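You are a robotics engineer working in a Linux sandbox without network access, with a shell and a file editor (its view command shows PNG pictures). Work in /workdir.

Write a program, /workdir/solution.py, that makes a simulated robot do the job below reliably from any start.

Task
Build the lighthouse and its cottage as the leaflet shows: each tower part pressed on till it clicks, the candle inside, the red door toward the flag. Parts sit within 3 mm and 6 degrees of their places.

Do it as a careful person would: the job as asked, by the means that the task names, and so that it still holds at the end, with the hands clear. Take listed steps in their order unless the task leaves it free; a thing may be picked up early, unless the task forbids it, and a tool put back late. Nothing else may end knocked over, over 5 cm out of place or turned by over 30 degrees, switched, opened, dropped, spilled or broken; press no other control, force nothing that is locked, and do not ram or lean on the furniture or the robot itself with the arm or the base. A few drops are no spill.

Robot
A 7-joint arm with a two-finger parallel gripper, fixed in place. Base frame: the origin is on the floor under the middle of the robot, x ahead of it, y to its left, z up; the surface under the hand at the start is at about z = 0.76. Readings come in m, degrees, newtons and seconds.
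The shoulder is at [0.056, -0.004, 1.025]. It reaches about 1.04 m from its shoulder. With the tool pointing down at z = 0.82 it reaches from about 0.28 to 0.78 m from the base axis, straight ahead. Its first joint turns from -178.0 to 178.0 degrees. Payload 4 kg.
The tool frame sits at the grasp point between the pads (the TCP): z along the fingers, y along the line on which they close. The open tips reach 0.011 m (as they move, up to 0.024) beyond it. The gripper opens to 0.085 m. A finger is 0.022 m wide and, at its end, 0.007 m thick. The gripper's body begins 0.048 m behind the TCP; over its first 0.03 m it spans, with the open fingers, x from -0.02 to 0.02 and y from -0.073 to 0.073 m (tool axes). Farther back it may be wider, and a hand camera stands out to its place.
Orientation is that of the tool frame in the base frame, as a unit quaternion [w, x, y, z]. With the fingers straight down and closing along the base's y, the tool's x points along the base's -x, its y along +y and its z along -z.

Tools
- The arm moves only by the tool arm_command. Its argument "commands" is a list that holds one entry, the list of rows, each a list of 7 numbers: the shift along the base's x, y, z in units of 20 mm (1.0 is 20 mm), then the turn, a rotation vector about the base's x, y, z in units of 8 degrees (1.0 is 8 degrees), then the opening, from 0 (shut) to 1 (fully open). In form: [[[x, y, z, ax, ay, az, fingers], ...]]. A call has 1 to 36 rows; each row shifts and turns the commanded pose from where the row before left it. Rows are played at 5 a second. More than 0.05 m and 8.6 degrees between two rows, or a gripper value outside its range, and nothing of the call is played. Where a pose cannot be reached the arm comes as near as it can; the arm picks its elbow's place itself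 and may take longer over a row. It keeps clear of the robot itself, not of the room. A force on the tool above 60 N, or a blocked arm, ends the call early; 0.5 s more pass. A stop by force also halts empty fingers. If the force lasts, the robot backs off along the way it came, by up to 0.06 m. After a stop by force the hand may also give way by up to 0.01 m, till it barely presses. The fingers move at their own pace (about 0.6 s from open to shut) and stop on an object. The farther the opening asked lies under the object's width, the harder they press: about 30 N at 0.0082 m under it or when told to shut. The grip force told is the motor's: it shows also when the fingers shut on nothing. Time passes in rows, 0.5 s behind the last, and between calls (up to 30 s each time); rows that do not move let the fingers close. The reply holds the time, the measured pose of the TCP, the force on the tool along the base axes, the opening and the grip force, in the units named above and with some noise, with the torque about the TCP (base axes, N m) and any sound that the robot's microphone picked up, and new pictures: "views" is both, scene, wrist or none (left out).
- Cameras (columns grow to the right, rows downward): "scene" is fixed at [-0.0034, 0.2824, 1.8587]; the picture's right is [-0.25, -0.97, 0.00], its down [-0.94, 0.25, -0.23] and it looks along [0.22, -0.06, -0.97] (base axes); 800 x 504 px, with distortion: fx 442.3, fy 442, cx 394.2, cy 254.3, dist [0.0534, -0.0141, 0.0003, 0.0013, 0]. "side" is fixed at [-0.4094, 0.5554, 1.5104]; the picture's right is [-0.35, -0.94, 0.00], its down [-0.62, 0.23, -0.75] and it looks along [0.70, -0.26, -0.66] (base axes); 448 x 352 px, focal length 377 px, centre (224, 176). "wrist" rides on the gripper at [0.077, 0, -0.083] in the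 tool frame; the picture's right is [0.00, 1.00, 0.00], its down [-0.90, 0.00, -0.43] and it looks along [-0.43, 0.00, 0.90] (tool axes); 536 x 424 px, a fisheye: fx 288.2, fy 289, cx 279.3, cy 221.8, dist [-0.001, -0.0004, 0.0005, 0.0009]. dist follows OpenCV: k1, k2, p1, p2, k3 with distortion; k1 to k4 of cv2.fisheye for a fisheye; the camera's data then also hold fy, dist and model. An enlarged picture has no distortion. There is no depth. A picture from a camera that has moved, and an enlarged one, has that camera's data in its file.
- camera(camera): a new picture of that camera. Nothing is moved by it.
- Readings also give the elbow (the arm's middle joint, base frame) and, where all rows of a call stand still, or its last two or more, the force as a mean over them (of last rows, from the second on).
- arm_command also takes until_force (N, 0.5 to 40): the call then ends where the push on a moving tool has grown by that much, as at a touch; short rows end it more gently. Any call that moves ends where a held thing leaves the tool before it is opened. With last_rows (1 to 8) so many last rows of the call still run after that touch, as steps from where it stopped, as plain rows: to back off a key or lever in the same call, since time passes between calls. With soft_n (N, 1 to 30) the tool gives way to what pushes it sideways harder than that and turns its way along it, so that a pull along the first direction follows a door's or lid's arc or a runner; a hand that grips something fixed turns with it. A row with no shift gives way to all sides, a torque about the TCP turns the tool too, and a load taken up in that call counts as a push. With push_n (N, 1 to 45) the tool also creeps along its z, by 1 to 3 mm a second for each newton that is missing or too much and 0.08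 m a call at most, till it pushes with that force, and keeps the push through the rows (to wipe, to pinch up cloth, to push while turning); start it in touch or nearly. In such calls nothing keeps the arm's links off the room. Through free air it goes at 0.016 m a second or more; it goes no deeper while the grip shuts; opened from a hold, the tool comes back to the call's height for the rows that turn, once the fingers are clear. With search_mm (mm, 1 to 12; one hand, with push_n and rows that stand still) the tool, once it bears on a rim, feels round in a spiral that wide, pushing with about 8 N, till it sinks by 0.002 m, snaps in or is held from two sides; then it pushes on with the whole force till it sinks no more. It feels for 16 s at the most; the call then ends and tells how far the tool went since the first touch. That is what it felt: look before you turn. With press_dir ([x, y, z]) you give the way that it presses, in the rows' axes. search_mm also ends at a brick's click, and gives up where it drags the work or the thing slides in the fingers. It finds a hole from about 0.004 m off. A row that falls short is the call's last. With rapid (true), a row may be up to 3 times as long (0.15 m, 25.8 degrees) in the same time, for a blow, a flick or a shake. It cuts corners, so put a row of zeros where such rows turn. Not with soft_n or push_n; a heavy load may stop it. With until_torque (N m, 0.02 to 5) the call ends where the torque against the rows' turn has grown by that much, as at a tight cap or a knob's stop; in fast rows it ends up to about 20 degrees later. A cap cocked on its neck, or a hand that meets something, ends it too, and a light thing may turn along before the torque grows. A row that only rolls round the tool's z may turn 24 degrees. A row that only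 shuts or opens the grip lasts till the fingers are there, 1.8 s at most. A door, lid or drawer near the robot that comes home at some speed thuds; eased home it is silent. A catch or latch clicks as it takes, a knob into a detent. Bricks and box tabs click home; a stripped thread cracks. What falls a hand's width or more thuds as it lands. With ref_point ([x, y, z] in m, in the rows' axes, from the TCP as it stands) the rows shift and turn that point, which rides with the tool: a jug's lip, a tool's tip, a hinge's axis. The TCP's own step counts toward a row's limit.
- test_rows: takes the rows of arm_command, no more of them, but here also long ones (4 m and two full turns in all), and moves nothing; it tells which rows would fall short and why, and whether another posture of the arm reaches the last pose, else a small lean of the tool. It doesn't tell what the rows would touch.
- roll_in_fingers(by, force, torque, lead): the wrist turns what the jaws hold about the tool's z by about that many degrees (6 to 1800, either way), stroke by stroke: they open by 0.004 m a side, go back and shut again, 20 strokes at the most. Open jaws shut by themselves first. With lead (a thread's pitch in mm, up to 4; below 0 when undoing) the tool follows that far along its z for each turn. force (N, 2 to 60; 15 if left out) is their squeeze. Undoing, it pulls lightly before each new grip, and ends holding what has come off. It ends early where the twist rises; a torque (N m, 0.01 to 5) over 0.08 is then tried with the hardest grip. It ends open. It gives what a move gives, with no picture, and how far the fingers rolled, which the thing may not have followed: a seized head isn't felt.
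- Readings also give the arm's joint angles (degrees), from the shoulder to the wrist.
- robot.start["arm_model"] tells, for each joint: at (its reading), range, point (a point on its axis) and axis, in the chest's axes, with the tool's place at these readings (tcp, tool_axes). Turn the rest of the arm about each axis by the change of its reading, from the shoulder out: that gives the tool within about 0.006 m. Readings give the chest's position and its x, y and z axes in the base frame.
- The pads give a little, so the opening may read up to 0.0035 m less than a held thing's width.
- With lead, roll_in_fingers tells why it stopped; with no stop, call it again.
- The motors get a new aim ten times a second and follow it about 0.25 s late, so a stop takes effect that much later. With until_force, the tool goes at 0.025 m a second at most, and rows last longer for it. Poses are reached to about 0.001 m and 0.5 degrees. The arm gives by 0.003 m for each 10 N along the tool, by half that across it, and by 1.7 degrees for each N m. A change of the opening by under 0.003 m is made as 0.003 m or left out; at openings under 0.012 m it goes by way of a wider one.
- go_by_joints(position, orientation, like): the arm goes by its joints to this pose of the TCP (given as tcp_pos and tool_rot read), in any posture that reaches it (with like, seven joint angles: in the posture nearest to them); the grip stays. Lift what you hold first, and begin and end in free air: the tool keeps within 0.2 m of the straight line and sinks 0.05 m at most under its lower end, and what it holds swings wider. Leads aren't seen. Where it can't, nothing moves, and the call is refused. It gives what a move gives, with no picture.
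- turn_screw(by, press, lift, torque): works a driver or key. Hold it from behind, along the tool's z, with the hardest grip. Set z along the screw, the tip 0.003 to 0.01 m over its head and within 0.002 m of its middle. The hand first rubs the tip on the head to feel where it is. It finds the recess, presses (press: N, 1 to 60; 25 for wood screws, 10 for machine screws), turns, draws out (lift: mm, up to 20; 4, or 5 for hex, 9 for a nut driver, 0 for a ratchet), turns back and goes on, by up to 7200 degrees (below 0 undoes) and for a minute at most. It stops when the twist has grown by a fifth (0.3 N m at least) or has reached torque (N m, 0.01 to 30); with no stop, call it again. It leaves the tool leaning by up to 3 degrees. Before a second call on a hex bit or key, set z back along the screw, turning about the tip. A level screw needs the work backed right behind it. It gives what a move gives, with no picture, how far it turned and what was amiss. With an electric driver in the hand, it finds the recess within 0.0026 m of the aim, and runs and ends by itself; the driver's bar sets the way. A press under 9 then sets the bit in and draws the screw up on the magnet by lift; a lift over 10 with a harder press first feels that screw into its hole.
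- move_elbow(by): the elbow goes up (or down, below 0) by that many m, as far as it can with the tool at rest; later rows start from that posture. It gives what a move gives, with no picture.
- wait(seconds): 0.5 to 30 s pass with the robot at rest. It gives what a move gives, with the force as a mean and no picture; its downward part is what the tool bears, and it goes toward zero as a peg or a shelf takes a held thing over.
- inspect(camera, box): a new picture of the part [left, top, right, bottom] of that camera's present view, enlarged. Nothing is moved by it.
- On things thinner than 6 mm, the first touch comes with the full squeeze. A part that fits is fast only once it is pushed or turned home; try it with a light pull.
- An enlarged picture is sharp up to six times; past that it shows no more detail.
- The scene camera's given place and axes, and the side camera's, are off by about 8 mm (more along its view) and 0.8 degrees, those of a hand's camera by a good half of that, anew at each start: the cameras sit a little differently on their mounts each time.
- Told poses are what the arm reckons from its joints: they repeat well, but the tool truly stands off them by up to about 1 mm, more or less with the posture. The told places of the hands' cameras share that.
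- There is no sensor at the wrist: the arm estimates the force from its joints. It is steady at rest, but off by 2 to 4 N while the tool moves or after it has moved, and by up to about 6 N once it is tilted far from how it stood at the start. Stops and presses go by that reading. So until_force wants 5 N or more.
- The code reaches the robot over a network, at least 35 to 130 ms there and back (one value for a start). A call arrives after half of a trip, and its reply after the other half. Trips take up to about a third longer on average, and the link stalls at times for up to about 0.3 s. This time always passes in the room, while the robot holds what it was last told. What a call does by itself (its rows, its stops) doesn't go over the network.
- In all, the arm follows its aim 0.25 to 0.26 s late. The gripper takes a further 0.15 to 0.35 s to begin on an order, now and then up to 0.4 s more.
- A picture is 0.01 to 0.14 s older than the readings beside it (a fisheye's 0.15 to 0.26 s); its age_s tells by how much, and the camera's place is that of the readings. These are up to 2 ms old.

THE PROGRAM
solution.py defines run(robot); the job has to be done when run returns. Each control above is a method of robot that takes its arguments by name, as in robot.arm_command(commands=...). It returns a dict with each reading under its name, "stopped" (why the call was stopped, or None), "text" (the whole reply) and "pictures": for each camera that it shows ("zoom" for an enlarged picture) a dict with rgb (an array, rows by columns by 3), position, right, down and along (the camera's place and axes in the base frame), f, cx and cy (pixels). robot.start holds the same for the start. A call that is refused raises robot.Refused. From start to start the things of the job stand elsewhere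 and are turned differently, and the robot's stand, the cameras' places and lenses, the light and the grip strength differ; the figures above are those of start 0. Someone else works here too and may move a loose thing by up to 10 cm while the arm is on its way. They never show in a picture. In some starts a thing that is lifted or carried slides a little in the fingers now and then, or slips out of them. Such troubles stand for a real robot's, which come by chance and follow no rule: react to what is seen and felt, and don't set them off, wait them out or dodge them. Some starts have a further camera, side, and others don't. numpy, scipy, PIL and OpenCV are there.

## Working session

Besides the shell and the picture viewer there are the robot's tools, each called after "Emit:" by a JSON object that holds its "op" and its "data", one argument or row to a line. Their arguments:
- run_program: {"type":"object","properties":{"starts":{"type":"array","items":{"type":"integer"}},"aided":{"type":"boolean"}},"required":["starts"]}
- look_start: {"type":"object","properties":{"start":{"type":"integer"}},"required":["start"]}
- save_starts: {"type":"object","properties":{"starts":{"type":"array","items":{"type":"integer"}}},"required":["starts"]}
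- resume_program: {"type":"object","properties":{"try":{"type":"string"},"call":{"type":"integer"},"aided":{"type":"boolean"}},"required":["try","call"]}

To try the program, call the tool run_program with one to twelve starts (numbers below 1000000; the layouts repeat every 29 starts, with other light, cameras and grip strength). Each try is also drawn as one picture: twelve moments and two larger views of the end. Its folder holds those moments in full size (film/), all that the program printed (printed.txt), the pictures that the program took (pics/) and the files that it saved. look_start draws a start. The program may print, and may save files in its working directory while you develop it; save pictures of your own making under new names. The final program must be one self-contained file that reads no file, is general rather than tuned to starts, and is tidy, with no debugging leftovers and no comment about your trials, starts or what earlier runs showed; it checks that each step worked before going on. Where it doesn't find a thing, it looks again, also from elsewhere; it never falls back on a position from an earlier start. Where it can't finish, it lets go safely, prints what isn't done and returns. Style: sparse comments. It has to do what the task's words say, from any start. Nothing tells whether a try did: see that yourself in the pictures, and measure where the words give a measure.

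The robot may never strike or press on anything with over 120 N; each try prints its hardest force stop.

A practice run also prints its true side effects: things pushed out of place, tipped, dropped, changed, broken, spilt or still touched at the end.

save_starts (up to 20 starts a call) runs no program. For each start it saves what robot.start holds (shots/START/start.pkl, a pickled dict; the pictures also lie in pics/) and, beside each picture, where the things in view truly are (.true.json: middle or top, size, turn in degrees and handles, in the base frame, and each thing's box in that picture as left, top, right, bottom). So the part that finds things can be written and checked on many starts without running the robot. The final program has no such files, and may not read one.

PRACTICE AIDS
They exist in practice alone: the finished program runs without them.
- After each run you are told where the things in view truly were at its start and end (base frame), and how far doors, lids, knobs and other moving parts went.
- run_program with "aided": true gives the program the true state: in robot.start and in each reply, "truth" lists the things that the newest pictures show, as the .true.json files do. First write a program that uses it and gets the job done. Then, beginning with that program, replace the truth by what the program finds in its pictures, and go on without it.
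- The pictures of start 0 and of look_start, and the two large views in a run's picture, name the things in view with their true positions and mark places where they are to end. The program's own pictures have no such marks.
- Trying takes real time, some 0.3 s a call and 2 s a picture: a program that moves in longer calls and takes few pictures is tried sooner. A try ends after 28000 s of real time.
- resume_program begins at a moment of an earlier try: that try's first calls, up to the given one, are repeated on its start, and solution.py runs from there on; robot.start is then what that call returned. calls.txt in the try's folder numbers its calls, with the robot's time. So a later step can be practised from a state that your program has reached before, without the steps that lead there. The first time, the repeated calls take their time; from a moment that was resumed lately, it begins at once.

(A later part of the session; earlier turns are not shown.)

```bash
cd /workdir && ./mk.sh && wc -l src/*.py && cat mk.sh && cat src/a_geom.py src/b_parts.py
```

```text
  266 src/a_geom.py
  191 src/b_parts.py
  241 src/c_vision.py
  201 src/e_arm.py
   95 src/f_world.py
  163 src/g_find.py
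   88 src/h_move.py
  226 src/i_plan.py
  217 src/j_scout.py
  289 src/k_job.py
 1977 total
#!/bin/sh
cd /workdir
cat src/*.py > solution.py
[ "$1" = final ] || cat dev/spy.py >> solution.py
python3 -m py_compile solution.py && (python3 -m pyflakes solution.py 2>/dev/null; true)
"""Builds the toy lighthouse of the leaflet, guided by the hand camera."""
import functools
import itertools

import cv2
import numpy as np
from scipy.ndimage import map_coordinates
from scipy.optimize import least_squares
from scipy.spatial import ConvexHull
from scipy.spatial.transform import Rotation

MM = 0.001
X, Y, Z = np.eye(3)


# ---------------------------------------------------------------- geometry

def unit(v):
    v = np.asarray(v, float)
    return v / np.maximum(np.linalg.norm(v, axis=-1, keepdims=True), 1e-12)


def spin(vector):
    return cv2.Rodrigues(np.asarray(vector, float))[0]


def turn(axis, degrees):
    return spin(unit(axis) * np.radians(degrees))


def rotvec(R):
    return Rotation.from_matrix(R).as_rotvec()


def angle(a, b):
    return float(np.degrees(np.arccos(np.clip(unit(a) @ unit(b), -1, 1))))


def swing(a, b):
    """The shortest turn that takes direction a to direction b."""
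    axis = np.cross(a, b)
    if np.linalg.norm(axis) < 1e-9:
        axis = np.cross(a, X if abs(a[0]) < 0.9 else Y)
    return turn(axis, angle(a, b))


def heading(v):
    return float(np.degrees(np.arctan2(v[1], v[0])))


def wrap(degrees, period=360):
    return (degrees + period / 2) % period - period / 2


def level(v):
    return np.array([v[0], v[1], 0.0])


class Pose:
    def __init__(self, R=None, p=(0, 0, 0)):
        self.R = np.eye(3) if R is None else np.array(R, float)
        self.p = np.array(p, float)

    def __matmul__(self, other):
        return Pose(self.R @ other.R, self.R @ other.p + self.p)

    def __call__(self, points):
        return np.asarray(points, float) @ self.R.T + self.p

    def into(self, points):
        return (np.asarray(points, float) - self.p) @ self.R

    def inv(self):
        return Pose(self.R.T, -self.R.T @ self.p)

    def shifted(self, v):
        return Pose(self.R, self.p + v)

    def turned(self, R, about):
        return Pose(R @ self.R, about + R @ (self.p - about))

    def toward(self, other, share):
        return Pose(spin(rotvec(other.R @ self.R.T) * share) @ self.R, self.p + (other.p - self.p) * share)

    def apart(self, other):
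        return (float(np.linalg.norm(other.p - self.p)),
                float(np.degrees(np.linalg.norm(rotvec(other.R @ self.R.T)))))


class Cone:
    """A solid frustum on an axis along z."""

    def __init__(self, at, r0, z0, r1, z1):
        self.at, self.r0, self.z0, self.z1 = np.array([*at, 0.0]), r0, z0, z1
        self.slope = (r1 - r0) / (z1 - z0)

    def distance(self, points):
        x, y, z = (points - self.at).T
        side = (np.hypot(x, y) - self.r0 - self.slope * (np.clip(z, self.z0, self.z1) - self.z0))
        side = side / np.hypot(1, self.slope)
        ends = np.maximum(self.z0 - z, z - self.z1)
        return np.where((side > 0) & (ends > 0), np.hypot(side, ends), np.maximum(side, ends))

    def hides(self, points, eye, slack):
        p, d = points - self.at, eye - points
        dz = np.where(np.abs(d[:, 2]) < 1e-9, 1e-9, d[:, 2])
        trim = min(slack, (self.z1 - self.z0) / 4)
        a, b = (self.z0 + trim - p[:, 2]) / dz, (self.z1 - trim - p[:, 2]) / dz
        first, last = np.maximum(np.minimum(a, b), 0), np.minimum(np.maximum(a, b), 1)
        r, dr = self.r0 - slack + self.slope * (p[:, 2] - self.z0), self.slope * dz
        A = d[:, 0] ** 2 + d[:, 1] ** 2 - dr ** 2
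        B = p[:, 0] * d[:, 0] + p[:, 1] * d[:, 1] - r * dr
        C = p[:, 0] ** 2 + p[:, 1] ** 2 - r ** 2
        t = np.stack([first, last, np.clip(-B / np.maximum(A, 1e-12), first, last)])
        return (first < last) & ((A * t + 2 * B) * t + C < 0).any(0)

    def outline(self, eye):
        """The two lines along which the side turns away from the eye."""
        e = eye - self.at
        cosine = (self.r0 + self.slope * (e[2] - self.z0)) / max(np.hypot(e[0], e[1]), 1e-9)
        if abs(cosine) > 0.97:
            return []
        r1 = self.r0 + self.slope * (self.z1 - self.z0)
        sides = np.arctan2(e[1], e[0]) + np.array([-1, 1]) * np.arccos(cosine)
        outs = [np.array([np.cos(a), np.sin(a), 0]) for a in sides]
        return [(self.at + o * self.r0 + Z * self.z0, self.at + o * r1 + Z * self.z1) for o in outs]


class Block:
    """A convex solid with flat faces."""

    def __init__(self, corners):
        self.corners = np.array(corners, float)
        self.hull = ConvexHull(self.corners)
        planes = np.unique(self.hull.equations.round(7), axis=0)
        self.normals, self.offsets = planes[:, :3], planes[:, 3]

    def distance(self, points):
        return (points @ self.normals.T + self.offsets).max(1)

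    def hides(self, points, eye, slack):
        out = points @ self.normals.T + self.offsets + slack
        rate = (eye - points) @ self.normals.T
        t = -out / np.where(np.abs(rate) < 1e-12, 1e-12, rate)
        return np.where(rate < 0, t, 0).max(1).clip(0) < np.where(rate >= 0, t, 1).min(1).clip(None, 1)

    def creases(self):
        hull = self.hull
        for i, (face, near) in enumerate(zip(hull.simplices, hull.neighbors)):
            for k, j in enumerate(near):
                if j > i and hull.equations[i, :3] @ hull.equations[j, :3] < 0.99:
                    yield self.corners[np.delete(face, k)]


def box(xs, ys, zs):
    return np.array(list(itertools.product(xs, ys, zs)), float)


def along(a, b, step):
    n = max(1, int(np.linalg.norm(b - a) / step))
    return a + np.outer((np.arange(n) + 0.5) / n, b - a), np.tile(unit(b - a), (n, 1))


def fill(triangle, step):
    n = int(max(np.linalg.norm(triangle - np.roll(triangle, 1, 0), axis=1)) / step) + 1
    return np.array([(i, j, n - i - j) for i in range(n + 1) for j in range(n + 1 - i)]) / n @ triangle


def thinned(points, size):
    return np.unique(np.round(points / size), axis=0, return_index=True)[1]


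def circle(n):
    a = np.arange(n) * 2 * np.pi / n
    return np.stack([np.cos(a), np.sin(a), 0 * a], 1)


class Shape:
    """Solids, edges and coloured surface points of a thing. It is described in mm and kept in m."""

    def __init__(self, step=1.5, clear=False):
        self.step, self.clear = step * MM, clear
        self.solids = []
        self.points, self.tangents = np.zeros((0, 3)), np.zeros((0, 3))
        self.skin, self.colours = np.zeros((0, 3)), np.zeros(0, str)

    def _edge(self, points, tangents):
        self.points, self.tangents = np.vstack([self.points, points]), np.vstack([self.tangents, tangents])

    def cover(self, points, colour):
        self.skin = np.vstack([self.skin, points])
        self.colours = np.append(self.colours, [colour] * len(points))
        return self

    def ring(self, r, z, at=(0, 0)):
        out = circle(max(12, int(2 * np.pi * r * MM / self.step)))
        self._edge((out * r + [*at, z]) * MM, np.cross(Z, out))
        return self

    def lathe(self, profile, colour="", at=(0, 0), rings=None):
        """A turned body; profile holds (radius, height) from below, rings the places with a sharp edge."""
        for i in range(len(profile)) if rings is None else rings:
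            self.ring(*profile[i], at)
        closed = np.array([(0, profile[0][1]), *profile, (0, profile[-1][1])], float) * MM
        for a, b in zip(closed, closed[1:]):
            if b[1] > a[1]:
                self.solids.append(Cone(np.array(at) * MM, *a, *b))
            for r, z in np.linspace(a, b, int(np.linalg.norm(b - a) / (2.5 * self.step)) + 1, endpoint=False):
                out = circle(int(2 * np.pi * r / (2.5 * self.step)) + 3)
                self.cover(out * r + [at[0] * MM, at[1] * MM, z], colour)
        return self

    def block(self, corners, colour="", edges=True):
        solid = Block(np.array(corners, float) * MM)
        self.solids.append(solid)
        for a, b in solid.creases() if edges else ():
            self._edge(*along(a, b, self.step))
        points = np.vstack([solid.corners] + [fill(solid.corners[f], 2 * self.step) for f in solid.hull.simplices])
        kept = np.union1d(np.arange(len(solid.corners)), thinned(points, 3 * self.step))
        return self.cover(points[kept], colour)

    def line(self, *corners):
        corners = np.array(corners, float) * MM
        for a, b in zip(corners, corners[1:]):
            self._edge(*along(a, b, self.step))
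        return self

    def middle(self):
        return (self.skin.min(0) + self.skin.max(0)) / 2

    def radius(self):
        return float(np.linalg.norm(self.skin - self.middle, axis=1).max())

    def edges(self, eye):
        lines = [along(a, b, self.step) for s in self.solids if isinstance(s, Cone)
                 for a, b in s.outline(eye) if np.linalg.norm(b - a) > 1.713 * self.step]
        return (np.vstack([self.points] + [p for p, _ in lines]),
                np.vstack([self.tangents] + [t for _, t in lines]))

    def hides(self, points, eye, slack=0.15 * MM):
        hidden = np.zeros(len(points), bool)
        for solid in () if self.clear else self.solids:
            hidden |= solid.hides(points, eye, slack)
        return hidden

    def distance(self, points):
        return np.min([solid.distance(points) for solid in self.solids], 0)


class Group(Shape):
    """Shapes that are fixed to each other; members holds (shape, pose)."""

    def __init__(self, members):
        super().__init__()
        self.members = members
        for shape, pose in members:
            self.skin, self.colours = np.vstack([self.skin, pose(shape.skin)]), np.append(self.colours, shape.colours)

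    def edges(self, eye):
        found = [(pose, *shape.edges(pose.into(eye))) for shape, pose in self.members]
        return np.vstack([pose(p) for pose, p, _ in found]), np.vstack([t @ pose.R.T for pose, _, t in found])

    def hides(self, points, eye, slack=0.15 * MM):
        return np.any([shape.hides(pose.into(points), pose.into(eye), slack) for shape, pose in self.members], 0)


# ---------------------------------------------------------------- the things (mm)

BOARD_TOP, GRASS = 9 * MM, 30 * MM
TOWER_AT, COTTAGE_AT, FLAG_AT = (-49.5, 12.65), (47.9, 6.7), (17.8, -49.5)


def island_shape():
    shape = Shape().lathe([(34.05, 0), (34.05, 3.6), (24.7, 3.6), (24.7, 9.2), (23.2, 11)], "white", TOWER_AT)
    for side in (-15, 15):
        shape.lathe([(4, 0), (4, 7.3), (2.65, 9.5)], at=(COTTAGE_AT[0] + side, COTTAGE_AT[1]))
    return shape.ring(4.15, 0, FLAG_AT)


def shore_shape():
    rim = circle(24)
    return Shape(6).block([*(rim * [128, 93, 0] - Z * 30), *(rim * [120, 85, 0] - Z * 8), *(rim * [106, 74, 0])],
                          edges=False)


def board_on_cloth():
    shape = Shape(8).block(box([-135, 135], [-120, 120], [-9, 0]))
    points = box(np.arange(-160, 161, 20), np.arange(-145, 146, 20.7), [0])
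    out = (np.abs(points[:, :2]) - [135, 120]).max(1)
    return shape.cover(points[out < -10] * MM, "wood").cover(points[out > 10] * MM, "cloth")


def storey_shape(r, colour):
    return Shape().lathe([(r, 0), (r - 2, 32), (r - 6.2, 32), (r - 6.2, 37.5), (r - 7.7, 39)], colour).ring(r - 4, 0)


def cottage_shape():
    shape = Shape().block(box([-28, 28], [-20, 20], [0, 30]), "white")
    for x in (-1, 1):
        shape.lathe([(3.8, 30), (3.8, 35.5), (2.3, 37)], at=(15 * x, 0)).ring(4.2, 0, (15 * x, 0))
        for y in (-20.1, 20.1):
            shape.line(*[(x * u, y, z) for u, z in ((13, 11.4), (21, 11.4), (21, 21.8), (13, 21.8), (13, 11.4))])
    return shape


def roof_shape():
    shape = Shape().block([*box([-30.2, 30.2], [-22, 22], [0, 8.4]), (-30.2, 0, 25.8), (30.2, 0, 25.8)], "navy")
    return shape.ring(4.2, 0, (-15, 0)).ring(4.2, 0, (15, 0))


def flag_shape():
    shape = Shape(1.2).lathe([(2.6, 0), (3.8, 1.3), (3.8, 16.6)], rings=[0])
    shape.lathe([(6.5, 16.6), (6.5, 46.8), (3.2, 51.2), (3.2, 89.5)], "white", rings=[0, 1])
    shape.lathe([(3.2, 89.5), (4.8, 92), (4.8, 96.2), (1.5, 99)], rings=[0, 3])
    pennant = [(3, 67.2), (34.2, 77.4), (3, 87.5)]
    return shape.block([(x, y, z) for x, z in pennant for y in (-1, 1)], "yellow")


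def gallery_shape():
    shape = Shape().lathe([(21, 0), (29, 9.2), (29, 17.4), (17.1, 17.4), (17.1, 24)], "navy", rings=[0, 1, 2, 4])
    return shape.ring(16, 25.2).ring(12.5, 24).ring(17, 0)


def candle_shape():
    shape = Shape(1).lathe([(12.1, 0), (12.1, 19.4)], "cream", rings=[1]).ring(12.15, 0.7)
    return shape.lathe([(2, 19.4), (4.5, 25), (1.1, 33)], "yellow", rings=[1])


def lantern_shape():
    return Shape(clear=True).lathe([(20.9, 0), (20.9, 38.4)]).ring(20.9, 3.1).ring(20.9, 35).ring(17.7, 38.4)


def dome_shape():
    shape = Shape().lathe([(25.7, 0), (25.7, 11), (3.3, 28)], "red", rings=[0, 1]).ring(21.3, 0)
    return shape.lathe([(3, 28), (4.8, 31.3), (4.8, 34.8), (1, 38.3)], rings=[1, 2])


ISLAND, SHORE = island_shape(), shore_shape()
BOARD = Shape(10).block(box([-137, 137], [-122, 122], [-40, 0]))
BOARD_ON_CLOTH = board_on_cloth()
HOLDER = Shape().block(box([-20, 20], [-20, 20], [0, 22])).ring(4.4, 22)


class Part:
    """One piece of the kit.

    seat: its pose on the island; entry: how far it slides on; period: the turn after which it looks the same.
    bands: (width, bottom, top, directions) where the pads can take it.
    rests: (tip about x, tip about y) in which it can lie, the usual one first. marks: points of its dark patches.
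    press_gap: for a part that clicks, the opening at which the finger tips bear on its top.
    """

    def __init__(self, name, shape, colour, at, height, entry, bands, rests, period=0, marks=None, press_gap=None):
        self.name, self.shape, self.colour, self.bands = name, shape, colour, bands
        self.seat, self.entry = Pose(None, np.array([*at, height]) * MM), entry * MM
        self.rests = [turn(Y, about_y) @ turn(X, about_x) for about_x, about_y in rests]
        self.period, self.marks, self.press_gap, self.clicks = period, marks, press_gap, press_gap is not None
        self.round, self.stands = period <= 90, rests[0] == (0, 0)
        self.steepest = 15 if self.stands else 75
        self.pose, self.last_at = None, None
        self.placed = self.staged = self.clicked = self.handled = False
        self.presses = 0
        self.views, self.not_at, self.failed = [], [], []

    def lose(self):
        self.last_at, self.pose = self.pose.p, None

    def look(self, R):
        """Numbers that are the same for turns that give the same outline."""
        across = np.outer(R[:, 0], R[:, 0]).ravel() if self.stands else R[:, 0]
        return np.r_[R[:, 2], across * (not self.round)]

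    def turns(self, thorough):
        """The ways in which it may lie on the table, also leaning on an edge."""
        rests = self.rests if thorough or not self.stands else self.rests[:1]
        yaws = [turn(Z, yaw) for yaw in np.linspace(0, 360, 2 * int(350 * self.shape.radius) + 2, endpoint=False)]
        turns = [yaw @ rest for rest in rests for yaw in yaws]
        if self.stands and (thorough or self.round):
            turns += [turn(axis, 20) @ yaw for axis in circle(8) for yaw in yaws]
        return [turns[i] for i in thinned(np.array([self.look(R) for R in turns]), 0.013)]


def kit():
    """The parts in the leaflet's order."""
    around, finely = range(0, 360, 15), range(0, 360, 5)
    door = box([-3, 0, 3], [-20.1], [5, 9, 13]) * MM
    parts = [
        Part("cottage", cottage_shape(), "white", COTTAGE_AT, 0, 9.5, [(40, 0, 30, (0, 180)), (56, 0, 30, (90, 270))],
             [(0, 0), (90, 0), (0, 90), (165, 0)], 360, door),
        Part("flag", flag_shape(), "white", FLAG_AT, -16.6, 16.6,
             [(13, 17, 47, finely), (6.4, 52, 66, finely), (7.6, 1, 16, finely), (9.6, 90, 98, finely)],
             [(90, 10), (-90, 10)], 360),
        Part("roof", roof_shape(), "navy", COTTAGE_AT, 30, 7, [(60.4, 0, 20, (90, 270)), (44, 0, 8.4, (0, 180))],
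             [(0, 0), (142, 0), (90, 0), (0, 90)], 180)]
    for i, name in enumerate(("large white storey", "large red storey", "small white storey", "small red storey")):
        r, colour = 29 - 2 * i, name.split()[1]
        pane = box([r - 0.9], [-2, 0, 2], [14, 16.5, 19]) * MM
        windows = np.vstack([pane @ turn(Z, yaw) for yaw in range(0, 360, 90)]) if colour == "white" else None
        parts.append(Part(name, storey_shape(r, colour), colour, TOWER_AT, 4 + 32 * i, 7, [(2 * r - 2, 6, 32, around)],
                          [(0, 0), (93.6, 0), (180, 0)], 90 if colour == "white" else 0, windows, 0))
    return parts + [
        Part("gallery", gallery_shape(), "navy", TOWER_AT, 132, 7, [(58, 9, 18, around)],
             [(0, 0), (180, 0), (90, 0), (45, 0), (150, 0)], press_gap=22),
        Part("candle", candle_shape(), "cream", TOWER_AT, 150, 7, [(24, 0, 19, around)], [(0, 0), (90, 0)]),
        Part("lantern", lantern_shape(), "", TOWER_AT, 150, 7, [(42, 8, 38, around)], [(0, 0), (90, 0)], press_gap=30),
        Part("dome", dome_shape(), "red", TOWER_AT, 181, 7, [(51.4, 0, 11, around)],
             [(0, 0), (133, 0), (90, 0)], press_gap=0)]


# ---------------------------------------------------------------- the hand (mm, tool frame)

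OPEN = 0.085
CAMERA = Pose([[0, -0.9026, -0.4305], [1, 0, 0], [0, -0.4305, 0.9026]], (0.077, 0, -0.083))


def tip_reach(gap):
    """How far the finger tips stand beyond the TCP at this opening."""
    return np.sqrt(0.0575 ** 2 - (gap / 2 - 0.0055) ** 2) - 0.033


@functools.lru_cache(maxsize=None)
def hand_shape(gap):
    half, tip = gap / 2, tip_reach(gap * MM) / MM
    shape = Shape(1.3)
    for side in ([1, 1, 1], [1, -1, 1]):
        shape.block(box([-11, 11], [half, half + 7], [tip - 38, tip]) * side, "finger", False)
        shape.block(box([-7.5, 7.5], [half + 7, half + 13.5], [tip - 45, tip - 6]) * side, "finger", False)
    shape.step = 2.5 * MM
    for side in ([1, 1, 1], [1, -1, 1]):
        knee = box([-13.5, 13.5], [half + 1.5, half + 14], [tip - 39, tip - 48])
        shape.block(np.vstack([knee, box([-19.5, 19.5], [7, 19], [-78])]) * side, "link", False)
        elbow = box([-11, 11], [half + 12, half + 32], [tip - 46, tip - 58])
        shape.block(np.vstack([elbow, box([-11, 11], [35, 59 + gap / 9], [-82 - gap / 9])]) * side, "link", False)
    return shape.block([*box([-16, 16], [-18, 18], [-48]), *box([-31, 31], [-37, 37], [-82])], "link", False)


def hand(gap):
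    return hand_shape(round(gap / MM))


def wrist_points():
    shape = Shape(4).lathe([(38, -350), (38, -82)])
    shape.block([*box([54, 84], [-13, 13], [-117, -83]), *box([30, 40], [-6, 6], [-120])])
    return shape.block(box([30, 67], [-42, 42], [-162, -128])).block(box([-51, -30], [-15, 15], [-119, -79])).skin


WRIST = wrist_points()


@functools.lru_cache(maxsize=None)
def hand_cloud(gap):
    """Points on the hand at an opening in mm, and the berth that each should keep."""
    shape = hand_shape(gap)
    berth = np.r_[np.where(shape.colours == "finger", 0, 2 * MM), np.full(len(WRIST), 6 * MM)]
    return np.vstack([shape.skin, WRIST]), berth
```

```bash
cd /workdir && cat src/e_arm.py
```

```text
# ---------------------------------------------------------------- the arm

SPAN = 0.732
JOINT_STIFFNESS = np.array([1150, 1150, 1150, 1150, 575, 575, 575])  # N m / rad


class Trouble(Exception):
    """A step did not go as planned."""


class Kinematics:
    def __init__(self, start):
        model = start["arm_model"]
        chest = Pose(np.array(start["chest axes"]).T, start["chest position"])
        self.zero, self.limits = np.radians(model["at"]), np.radians(model["range"])
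        self.points, self.axes = chest(model["point"]), unit(np.array(model["axis"]) @ chest.R.T)
        self.tool = told_pose(start)

    def forward(self, q):
        R, p = np.eye(3), np.zeros(3)
        points, axes = np.zeros((7, 3)), np.zeros((7, 3))
        for i in range(7):
            points[i], axes[i] = R @ self.points[i] + p, R @ self.axes[i]
            R = R @ spin(self.axes[i] * (q[i] - self.zero[i]))
            p = points[i] - R @ self.points[i]
        tool = Pose(R, p) @ self.tool
        return tool, np.vstack([np.cross(axes, tool.p - points).T, 0.2 * axes.T])

    def descend(self, pose, q):
        low, high = self.limits.T + np.radians([[5, 5, 5, 8, 5, 4, 8], [-5, -5, -5, -5, -5, -4, -8]])
        for i in range(40):
            tool, J = self.forward(q)
            error = np.r_[pose.p - tool.p, 0.2 * cv2.Rodrigues(pose.R @ tool.R.T)[0][:, 0]]
            if np.linalg.norm(error) < 0.7 * MM:
                return q
            inverse = J.T @ np.linalg.inv(J @ J.T + 2e-4 * np.eye(6))
            upright = -0.3 * q * [0, 0, 1, 0, 0, 0, 0] * (i < 6)
            step = inverse @ error + upright - inverse @ (J @ upright)
            q = np.clip(q + step / max(1, np.abs(step).max() / 0.6), low, high)
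        return None

    def wrist(self, tcp, direction):
        """Where the wrist is, seen from the shoulder."""
        return tcp - direction * np.linalg.norm(self.tool.p - self.points[5]) - self.points[1]

    def pulled_in(self, pose):
        wrist = self.wrist(pose.p, pose.R[:, 2])
        over = np.hypot(*wrist[:2]) - np.sqrt(max(SPAN ** 2 - wrist[2] ** 2, 0.01))
        return pose.shifted(-max(over, 0) * unit(level(wrist)))

    def solve(self, pose):
        """Joint angles (degrees) with the elbow up that reach a pose, or None."""
        wrist = self.wrist(pose.p, pose.R[:, 2])
        if not 0.25 < np.linalg.norm(wrist) < SPAN:
            return None
        found = []
        for roll, bend in ((0, 60), (0, -50), (90, 50), (-90, 50)):
            q = np.radians([heading(wrist), 45, 0, 75, roll, bend, 0])
            for last in (0, 120, -120):
                trial = np.r_[q[:6], np.radians(last)]
                if self.forward(trial)[0].R[:, 0] @ pose.R[:, 0] > self.forward(q)[0].R[:, 0] @ pose.R[:, 0]:
                    q = trial
            q = self.descend(pose, q)
            if q is not None:
                found.append(np.degrees(q))
                if abs(found[-1][4]) < 60:
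                    break
        return min(found, key=strain, default=None)


def strain(q):
    """How awkward a posture is: 0 is easy, 1 is near a joint's end."""
    over = [17 - q[1], abs(q[2]) - 30, 35 - q[3], q[3] - 125, abs(q[4]) - 70, abs(q[5]) - 100, abs(q[6]) - 110]
    return float(np.sum((np.maximum(over, 0) / [12, 60, 25, 15, 90, 15, 55]) ** 2))


def told_pose(reply):
    w, x, y, z = reply["tool_rot"]
    return Pose(Rotation.from_quat([x, y, z, w]).as_matrix(), reply["tcp_pos"])


class Arm:
    """Moves the tool. Poses are those that the hand camera implies; drift is their offset from the told ones."""

    def __init__(self, robot):
        self.robot, self.model, self.lens = robot, Kinematics(robot.start), robot.start["pictures"]["wrist"]
        self.frame = np.array(self.lens["rgb"].shape[1::-1])
        self.mount, self.drift, self.snaps = Pose(), np.zeros(3), 0
        self.note(robot.start)
        self.aim, self.opening = self.told, min(self.gap, OPEN)

    def note(self, reply):
        self.told, self.gap = told_pose(reply), reply["finger_gap"]
        self.force, self.joints = np.array(reply["contact_force"]), np.array(reply["joint angles"])
        self.elbow, self.stopped = reply["elbow"], reply["stopped"]
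        heard = str(reply.get("heard"))
        self.snaps += heard.count("snap") + heard.count("click") - heard.count("pop")

    @property
    def pose(self):
        return self.told.shifted(-self.drift)

    def rows(self, poses, pace, turn_pace):
        rows, last = [], self.aim
        for pose in poses:
            pose = pose.shifted(self.drift)
            shift, twist = pose.p - last.p, np.degrees(rotvec(pose.R @ last.R.T))
            n = int(max(np.linalg.norm(shift) / pace, np.linalg.norm(twist) / turn_pace)) + 1
            rows += [[*map(float, shift / n / 0.02), *map(float, twist / n / 8), float(self.opening / OPEN)]] * n
            last = pose
        return rows

    def can_follow(self, poses):
        return "every row" in self.robot.test_rows(commands=[self.rows(poses, 1, 170)])["text"]

    def follow(self, poses, pace=0.02, pressing=False, **options):
        """Goes through the poses on straight lines; tells whether nothing stopped it."""
        rows = self.rows(poses, pace, 7.5)
        rows.append([0] * 6 + rows[0][6:])
        for i in range(0, len(rows), 36):
            self.note(self.robot.arm_command(commands=[rows[i:i + 36]], **options))
            if self.stopped:
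                self.aim = self.told
                return False
        self.aim = poses[-1].shifted(self.drift)
        distance, degrees = self.aim.apart(self.told)
        if not pressing and (distance > 2.5 * MM or degrees > 1.2) and np.linalg.norm(self.force) < 7:
            self.aim = self.told
        return True

    def settle(self, pose, within=0.4 * MM):
        """Works off what the joints' friction leaves of a move."""
        for _ in range(4):
            error = pose.p - self.pose.p
            twist = rotvec(pose.R @ self.pose.R.T)
            if np.linalg.norm(error * [1, 1, 0.5]) < within and np.linalg.norm(twist) < np.radians(0.5):
                break
            if not self.follow([Pose(spin(0.8 * twist) @ self.aim.R, self.aim.p - self.drift + 0.8 * error)]):
                break

    def creep(self, way, length):
        """Goes on in a direction till something is in the way, aiming so little ahead that it is pushed only lightly."""
        aim, start, gone = self.aim.shifted(-self.drift), self.pose.p, 0
        while True:
            before, ahead = gone, min(gone + 0.007, length)
            self.follow([aim.shifted(way * ahead)], 0.0016, True)
            gone = (self.pose.p - start) @ way
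            if ahead == length or gone < before + 0.003:
                return

    def push(self, pose, force):
        """Pushes straight down at a pose, by aiming as far off as the arm gives under that force."""
        J = self.model.forward(np.radians(self.joints))[1]
        give = -force * J @ (J[2] / JOINT_STIFFNESS)
        give[:3] -= force * 0.15 * MM * (Z + pose.R[:, 2] * pose.R[2, 2])
        self.follow([Pose(spin(give[3:] / 0.2) @ pose.R, pose.p + give[:3])] * 3, 0.004, True)

    def ease_off(self):
        self.follow([self.pose], 0.008, True)

    def feel_for_hole(self):
        """Pushes lightly and pulls to each side in turn, ever farther; tells whether the tool sank."""
        start = self.pose
        for step in range(18):
            self.push(start.shifted(turn(Z, 100 * step) @ X * 0.8 * MM * np.sqrt(step)), 8)
            if self.pose.p[2] < start.p[2] - 0.0017:
                break
        self.ease_off()
        return self.pose.p[2] < start.p[2] - 0.0017

    def grip(self, opening):
        self.opening = float(np.clip(opening, 0, OPEN))
        self.note(self.robot.arm_command(commands=[[[0] * 6 + [self.opening / OPEN]] * 3]))

    def repose(self, control, **arguments):
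        """Changes the arm's posture by one of the robot's own controls, which may refuse."""
        try:
            self.note(control(**arguments))
        except self.robot.Refused:
            return
        self.aim = self.told

    def picture(self, corners):
        view = View(self.robot.inspect(camera="wrist", box=[int(c) for c in corners])["pictures"]["zoom"])
        view.tool, view.gap = Pose(self.told.R, view.told.p - self.told.R @ CAMERA.p), self.gap
        view.correct(self.mount)
        self.drift = self.told.p - view.tool.p
        return view

    def look(self, point, half):
        """An enlarged picture from the hand camera that spans so far round a point."""
        v = (self.pose @ self.mount @ CAMERA).into(point)
        centre = unit(v[:2]) * np.radians(angle(v, Z)) * self.lens["f"] + [self.lens["cx"], self.lens["cy"]]
        reach = min(np.arctan(half / np.linalg.norm(v)) * self.lens["f"], 170)
        centre = np.clip(centre, 60, self.frame - 60)
        return self.picture(np.r_[np.maximum(centre - reach, 0), np.minimum(centre + reach, self.frame)])

    def look_wide(self):
        return self.picture(np.tile(self.frame, 2) * [0.04, 0, 0.96, 0.71])
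```

```bash
cd /workdir && cat src/h_move.py src/j_scout.py
```

```text
# ---------------------------------------------------------------- getting about

DOWN = np.diag([1.0, -1, -1])
HOVER = 0.025


def hand_turn(direction, roll, at):
    """The tool's axes for fingers along direction; at roll 0 the camera is on the side away from the robot."""
    return swing(-Z, direction) @ turn(Z, heading(at) + roll) @ DOWN


def roll_of(pose):
    return wrap(heading(swing(pose.R[:, 2], -Z) @ pose.R[:, 0]) - heading(pose.p))


class Mover(Arm):
    """Takes the hand, and what it holds, round the known things."""

    def __init__(self, robot, world):
        super().__init__(robot)
        self.world, self.load = world, np.zeros((0, 3))

    def route(self, goal, floor, whole_turn):
        start = self.pose
        roll, rolled = roll_of(start), roll_of(goal) + whole_turn - roll_of(start)
        first, last = start.R[:, 2], goal.R[:, 2]
        n = int(max(start.apart(goal)[0] / 0.035, abs(rolled) / 14, angle(first, last) / 7)) + 1
        poses = []
        for share in np.linspace(0, 1, n + 1):
            p = start.p + (goal.p - start.p) * share
            p[2] = max(p[2], floor)
            poses.append(self.model.pulled_in(Pose(hand_turn(unit(first + (last - first) * share),
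                                                             roll + rolled * share, p), p)))
        return poses

    def berth(self, poses):
        points = hand_cloud(round(max(self.gap, self.opening) / MM))[0]
        points = np.vstack([points[thinned(points, 0.012)], self.load])
        points = np.vstack([pose(points) for pose in poses])
        return self.world.room(points, self.world.bodies()).min()

    def untwist(self):
        """Rises clear of everything and takes up the arm's plain posture."""
        at = 0.55 * unit(level(self.pose.p)) + Z * (self.world.table + 0.44)
        pose = Pose(hand_turn(-Z, 0, at), at)
        joints = self.model.solve(pose)
        self.follow([Pose(self.pose.R, level(self.pose.p) + Z * at[2])], 0.03)
        if joints is not None and self.pose.p[2] > at[2] - 0.06:
            x, y, z, w = Rotation.from_matrix(pose.R).as_quat().tolist()
            self.repose(self.robot.go_by_joints, position=at.tolist(), orientation=[w, x, y, z], like=joints.tolist())

    def find_way(self, goal):
        """The lowest clear way to a pose that the arm can follow, or None."""
        low = min(self.pose.p[2], goal.p[2])
        for whole_turn in (0, -360 * np.sign(roll_of(goal) - roll_of(self.pose))):
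            for floor in low + np.arange(0, 0.36, 0.02):
                poses = self.route(goal, floor, whole_turn)
                if self.berth(poses) >= 0.025:
                    break
            if self.can_follow(poses + [goal]):
                return poses + [goal]
        return None

    def travel(self, goal):
        if abs(self.joints[2]) > 35:
            self.repose(self.robot.move_elbow, by=0.25)
        poses = self.find_way(goal)
        if not poses:
            self.untwist()
            poses = self.find_way(goal)
        if not poses:
            raise Trouble("the arm finds no way")
        if not self.follow(poses, 0.036):
            raise Trouble("the arm was stopped on its way")

    def vantage(self, point, distance, side=Z, roll=0):
        """A pose from which the camera sees a point from about that side, or None."""
        for pull, farther, extra in itertools.product((0, 0.15, -0.2, 0.3, -0.4, 0.45, 0.6, 0.8), (1, 1.25),
                                                      (0, 35, -35)):
            back = unit(unit(side) - pull * unit(level(point)))
            R = hand_turn(-back, roll + extra, point) @ turn(Y, 12)
            pose = Pose(R, point + back * distance * farther - R @ CAMERA.p)
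            joints = self.model.solve(pose)
            if joints is not None and strain(joints) < 0.5 and self.berth([pose]) > 0.025:
                return pose
        return None


# ---------------------------------------------------------------- looking round

# where the camera stands: distance, lean away from the robot, lean to its left, roll
ROUND_ISLAND = [(0.21, 0, 0.5, 75), (0.3, -0.2, 0.3, 20), (0.21, 0, -0.5, -75), (0.19, 0, 0, -10)]
FROM_AFAR = [(0.42, 0, 0.35, 0), (0.42, 0, -0.35, 0)]
CLOSE_UP = [(0.2, -0.2, 0.6, 40), (0.2, -0.2, -0.6, -40)]
OVERHEAD = (0.4, 0, 0, 0)
SCAN = 0.23
NOWHERE = "it is nowhere in sight"


class Scout:
    """Takes the camera round and keeps the world up to date."""

    def __init__(self, robot, arm, world):
        self.robot, self.arm, self.world = robot, arm, world

    def visit(self, point, stop):
        distance, away, left, roll = stop
        out = unit(level(point))
        pose = self.arm.vantage(point, distance, Z + away * out + left * np.cross(Z, out), roll)
        if pose:
            self.arm.travel(pose)
        return pose is not None

    def views_of(self, point, half, stops):
        views = [self.arm.look(point, half) for stop in stops if self.visit(point, stop)]
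        if not views:
            raise Trouble("the camera cannot get there")
        return views

    def overviews(self):
        """Views of the table: from the fixed cameras, then from the hand at several headings."""
        for name, picture in self.robot.start["pictures"].items():
            if name != "wrist":
                corners = [0, 0, *picture["rgb"].shape[1::-1]]
                yield View(self.robot.inspect(camera=name, box=corners)["pictures"]["zoom"])
        for degrees in (0, 40, 80, -40, -80):
            if self.visit(turn(Z, degrees) @ X * 0.55 + Z * self.world.table, OVERHEAD):
                yield self.arm.look_wide()

    def find_island(self):
        """Finds the island and, by it, how the camera sits on the hand. Gives wide views of the table."""
        height = self.world.table + GRASS
        for overview in self.overviews():
            for spot in spot_grass(overview, height):
                if not self.visit(spot, OVERHEAD):
                    continue
                wide = self.arm.look_wide()
                spot = min(spot_grass(wide, height) or [spot], key=lambda other: np.linalg.norm(other - spot))
                view = self.arm.look(spot, 0.14)
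                pose, score = sight_island(ISLAND, view, spot, 0.045, range(0, 360, 5))
                if score > 0.3 and self.gauge(view, pose):
                    wide.correct(self.arm.mount)
                    return [overview, wide]
        raise Trouble("the island is not in sight")

    def gauge(self, view, pose):
        arm, world = self.arm, self.world
        world.move_island(pose)
        sightings = [(view, view.pose.inv() @ pose)]
        for stop in ROUND_ISLAND:
            if self.visit(pose.p, stop):
                view = arm.look(pose.p, 0.09)
                seen, score = sight_island(ISLAND, view, level(pose.p) + Z * (world.table + GRASS), 0.018,
                                           [heading(pose.R[:, 0])])
                if score > 0.3:
                    sightings.append((view, view.pose.inv() @ seen))
        if len(sightings) < 4:
            return False
        arm.mount, island = calibrate(sightings, world.table)
        world.move_island(island)
        world.table = island.p[2] - GRASS
        return True

    def refit_island(self, views, others):
        """Follows a small shift of the island; tells whether the views show it there."""
        world, shape = self.world, self.world.assembly()
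        pose = fit(shape, world.island, views, (2, 1.5, 1, 0.7, 0.5, 0.3, 0.2), stiffness_of(0.01, 0.5, 3, 0.5), others)
        seen = appraise(shape, pose, views, others, False) > 0.3
        if seen:
            world.move_island(pose)
        return seen

    def check_island(self, view, held=()):
        """Refits the island where it was, or else looks for it again; tells whether it had stayed."""
        world, shape = self.world, self.world.assembly()
        if self.refit_island([view], held):
            return True
        for stop in (OVERHEAD, *FROM_AFAR):
            if not self.visit(world.island.p, stop):
                continue
            view = self.arm.look(world.island.p, 0.22)
            spots = [spot for spot in spot_grass(view, world.island.p[2]) if np.linalg.norm(spot - world.island.p) < 0.2]
            for spot in spots[:1] + [world.island.p]:
                pose, score = sight_island(shape, self.arm.look(spot, 0.15), spot, 0.045, range(0, 360, 5))
                if score > 0.3:
                    world.move_island(Pose(pose.R, level(pose.p) + Z * world.island.p[2]))
                    return False
        raise Trouble("the island is not in sight")

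    def note_board(self, views, near, spread, yaws):
        """Takes note of a board near a point, and of the block on it, if the views show them."""
        world = self.world
        score, board = sight_flat(BOARD_ON_CLOTH, views, level(near) + Z * world.table, spread, yaws, 0.005)
        if score > 0.5:
            world.boards = [other for other in world.boards if np.linalg.norm(other.p - board.p) > 0.2] + [board]
            score, holder = sight_flat(HOLDER, views, board.p, 0.125, [heading(board.R[:, 0])], 0.003)
            world.holder = holder if score > 0.4 else world.holder

    def survey(self):
        """Finds the island, the boards and as many parts as show on and round the boards."""
        world, scenes = self.world, []
        overviews = self.find_island()
        side = np.cross(Z, unit(level(world.island.p)))
        for shift in (0, 0.3, -0.3):
            if shift and self.visit(world.island.p + shift * side, OVERHEAD):
                overviews = [self.arm.look_wide()]
            world.map_table(overviews[-1:])
            for _, rough in spot_boards(overviews, world.island.p, world.table):
                if all(np.linalg.norm(rough.p - board.p) > 0.15 for board in world.boards):
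                    views = self.views_of(rough.p, SCAN, FROM_AFAR)
                    self.note_board(views, rough.p, 0.05, heading(rough.R[:, 0]) + np.r_[-8:9:4, 82:99:4])
                    world.map_table(views)
                    scenes.append((views, rough.p, SCAN))
            if len(world.boards) > 1:
                break
        take_stock(world.parts, scenes, world)

    def review(self, views, but=None):
        """Updates the loose parts that the views should show."""
        for part in self.world.parts:
            if part.pose and not part.placed and part is not but and not still_there(part, views, self.world):
                part.lose()

    def scan(self, centre):
        world = self.world
        views = self.views_of(centre, SCAN, FROM_AFAR)
        for board in list(world.boards):
            if np.linalg.norm(board.p - centre) < 0.15 and edge_score(BOARD_ON_CLOTH, board, views, blur=0.6) < 0.45:
                self.note_board(views, board.p, 0.12, heading(board.R[:, 0]) + np.r_[-44:45:4])
        world.map_table(views)
        self.review(views)
        return views, centre, SCAN

    def haunts(self, part):
        """The places to look for a part: where it was last, the boards, the island, then along the table."""
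        world = self.world
        side = np.cross(Z, unit(level(world.island.p))) if len(world.boards) < 2 else unit(
            world.boards[0].p - world.boards[1].p)
        places = [board.p for board in world.boards] + [world.island.p + shift * side for shift in (0, 0.55, -0.55)]
        if part.last_at is not None:
            places = [part.last_at] + sorted(places, key=lambda place: np.linalg.norm(place - part.last_at))
        return [level(place) + Z * (world.table + BOARD_TOP) for place in places]

    def confirm(self, part):
        """Looks closely at a part; tells whether it is where it was thought to be."""
        world, shape = self.world, part.shape
        centre, others = part.pose(shape.middle), world.things(part)
        views = self.views_of(centre, max(0.07, shape.radius + 0.025), CLOSE_UP)
        self.review(views, part)
        if world.at_seat(part):
            found = sightings_at_seat(part, part.pose, views, world)
        else:
            pose = fit(shape, part.pose, views, np.geomspace(3, 0.3, 9), others=others)
            found = sightings_of(part, views, centre, 0.021, world) + [(credit(part, pose, views, world), pose)]
        score, pose = max(found, key=lambda f: f[0])
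        if score < 0.25:
            part.not_at.append(centre)
            part.lose()
            return False
        part.pose, part.views = pose, views
        if world.at_seat(part):
            self.refit_island(views, [(shape, pose)])
        if part.marks is not None:
            self.face(part, views)
        return True

    def face(self, part, views):
        """Tells the turn of a part by its windows, or by its door, for which a long wall has to show."""
        pose, margin = face_marks(part, part.pose, views, self.world.things(part))
        centre = pose(part.shape.middle)
        out = unit(level(centre))
        for normal in sorted((pose.R[:, 1], -pose.R[:, 1]), key=lambda normal: normal @ out):
            stop = (0.22, 0.65 * normal @ out, 0.65 * normal @ np.cross(Z, out), 0)
            if not part.round and margin < 0.6 and self.visit(centre, stop):
                views = views + [self.arm.look(centre, 0.05)]
                pose, margin = face_marks(part, pose, views, self.world.things(part))
        part.pose = pose

    def locate(self, part):
        """Makes sure of a loose part's pose, hunting for it if need be."""
        world, was_at_seat = self.world, part.pose and self.world.at_seat(part)
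        if part.pose and self.confirm(part):
            return
        if part.handled:
            stayed = self.check_island(*self.views_of(world.island.p, 0.14, [OVERHEAD]))
            if not (stayed and was_at_seat):
                last_at, part.pose = part.last_at, world.island @ part.seat
                if self.confirm(part):
                    return
                part.last_at = last_at
        for centre in self.haunts(part):
            try:
                scene = self.scan(centre)
            except Trouble:
                continue
            for _ in range(3):
                take_stock([other for other in self.world.parts if not other.pose], [scene], self.world)
                if not part.pose:
                    break
                if self.confirm(part):
                    return
        part.not_at.clear()
        raise Trouble(NOWHERE)
```

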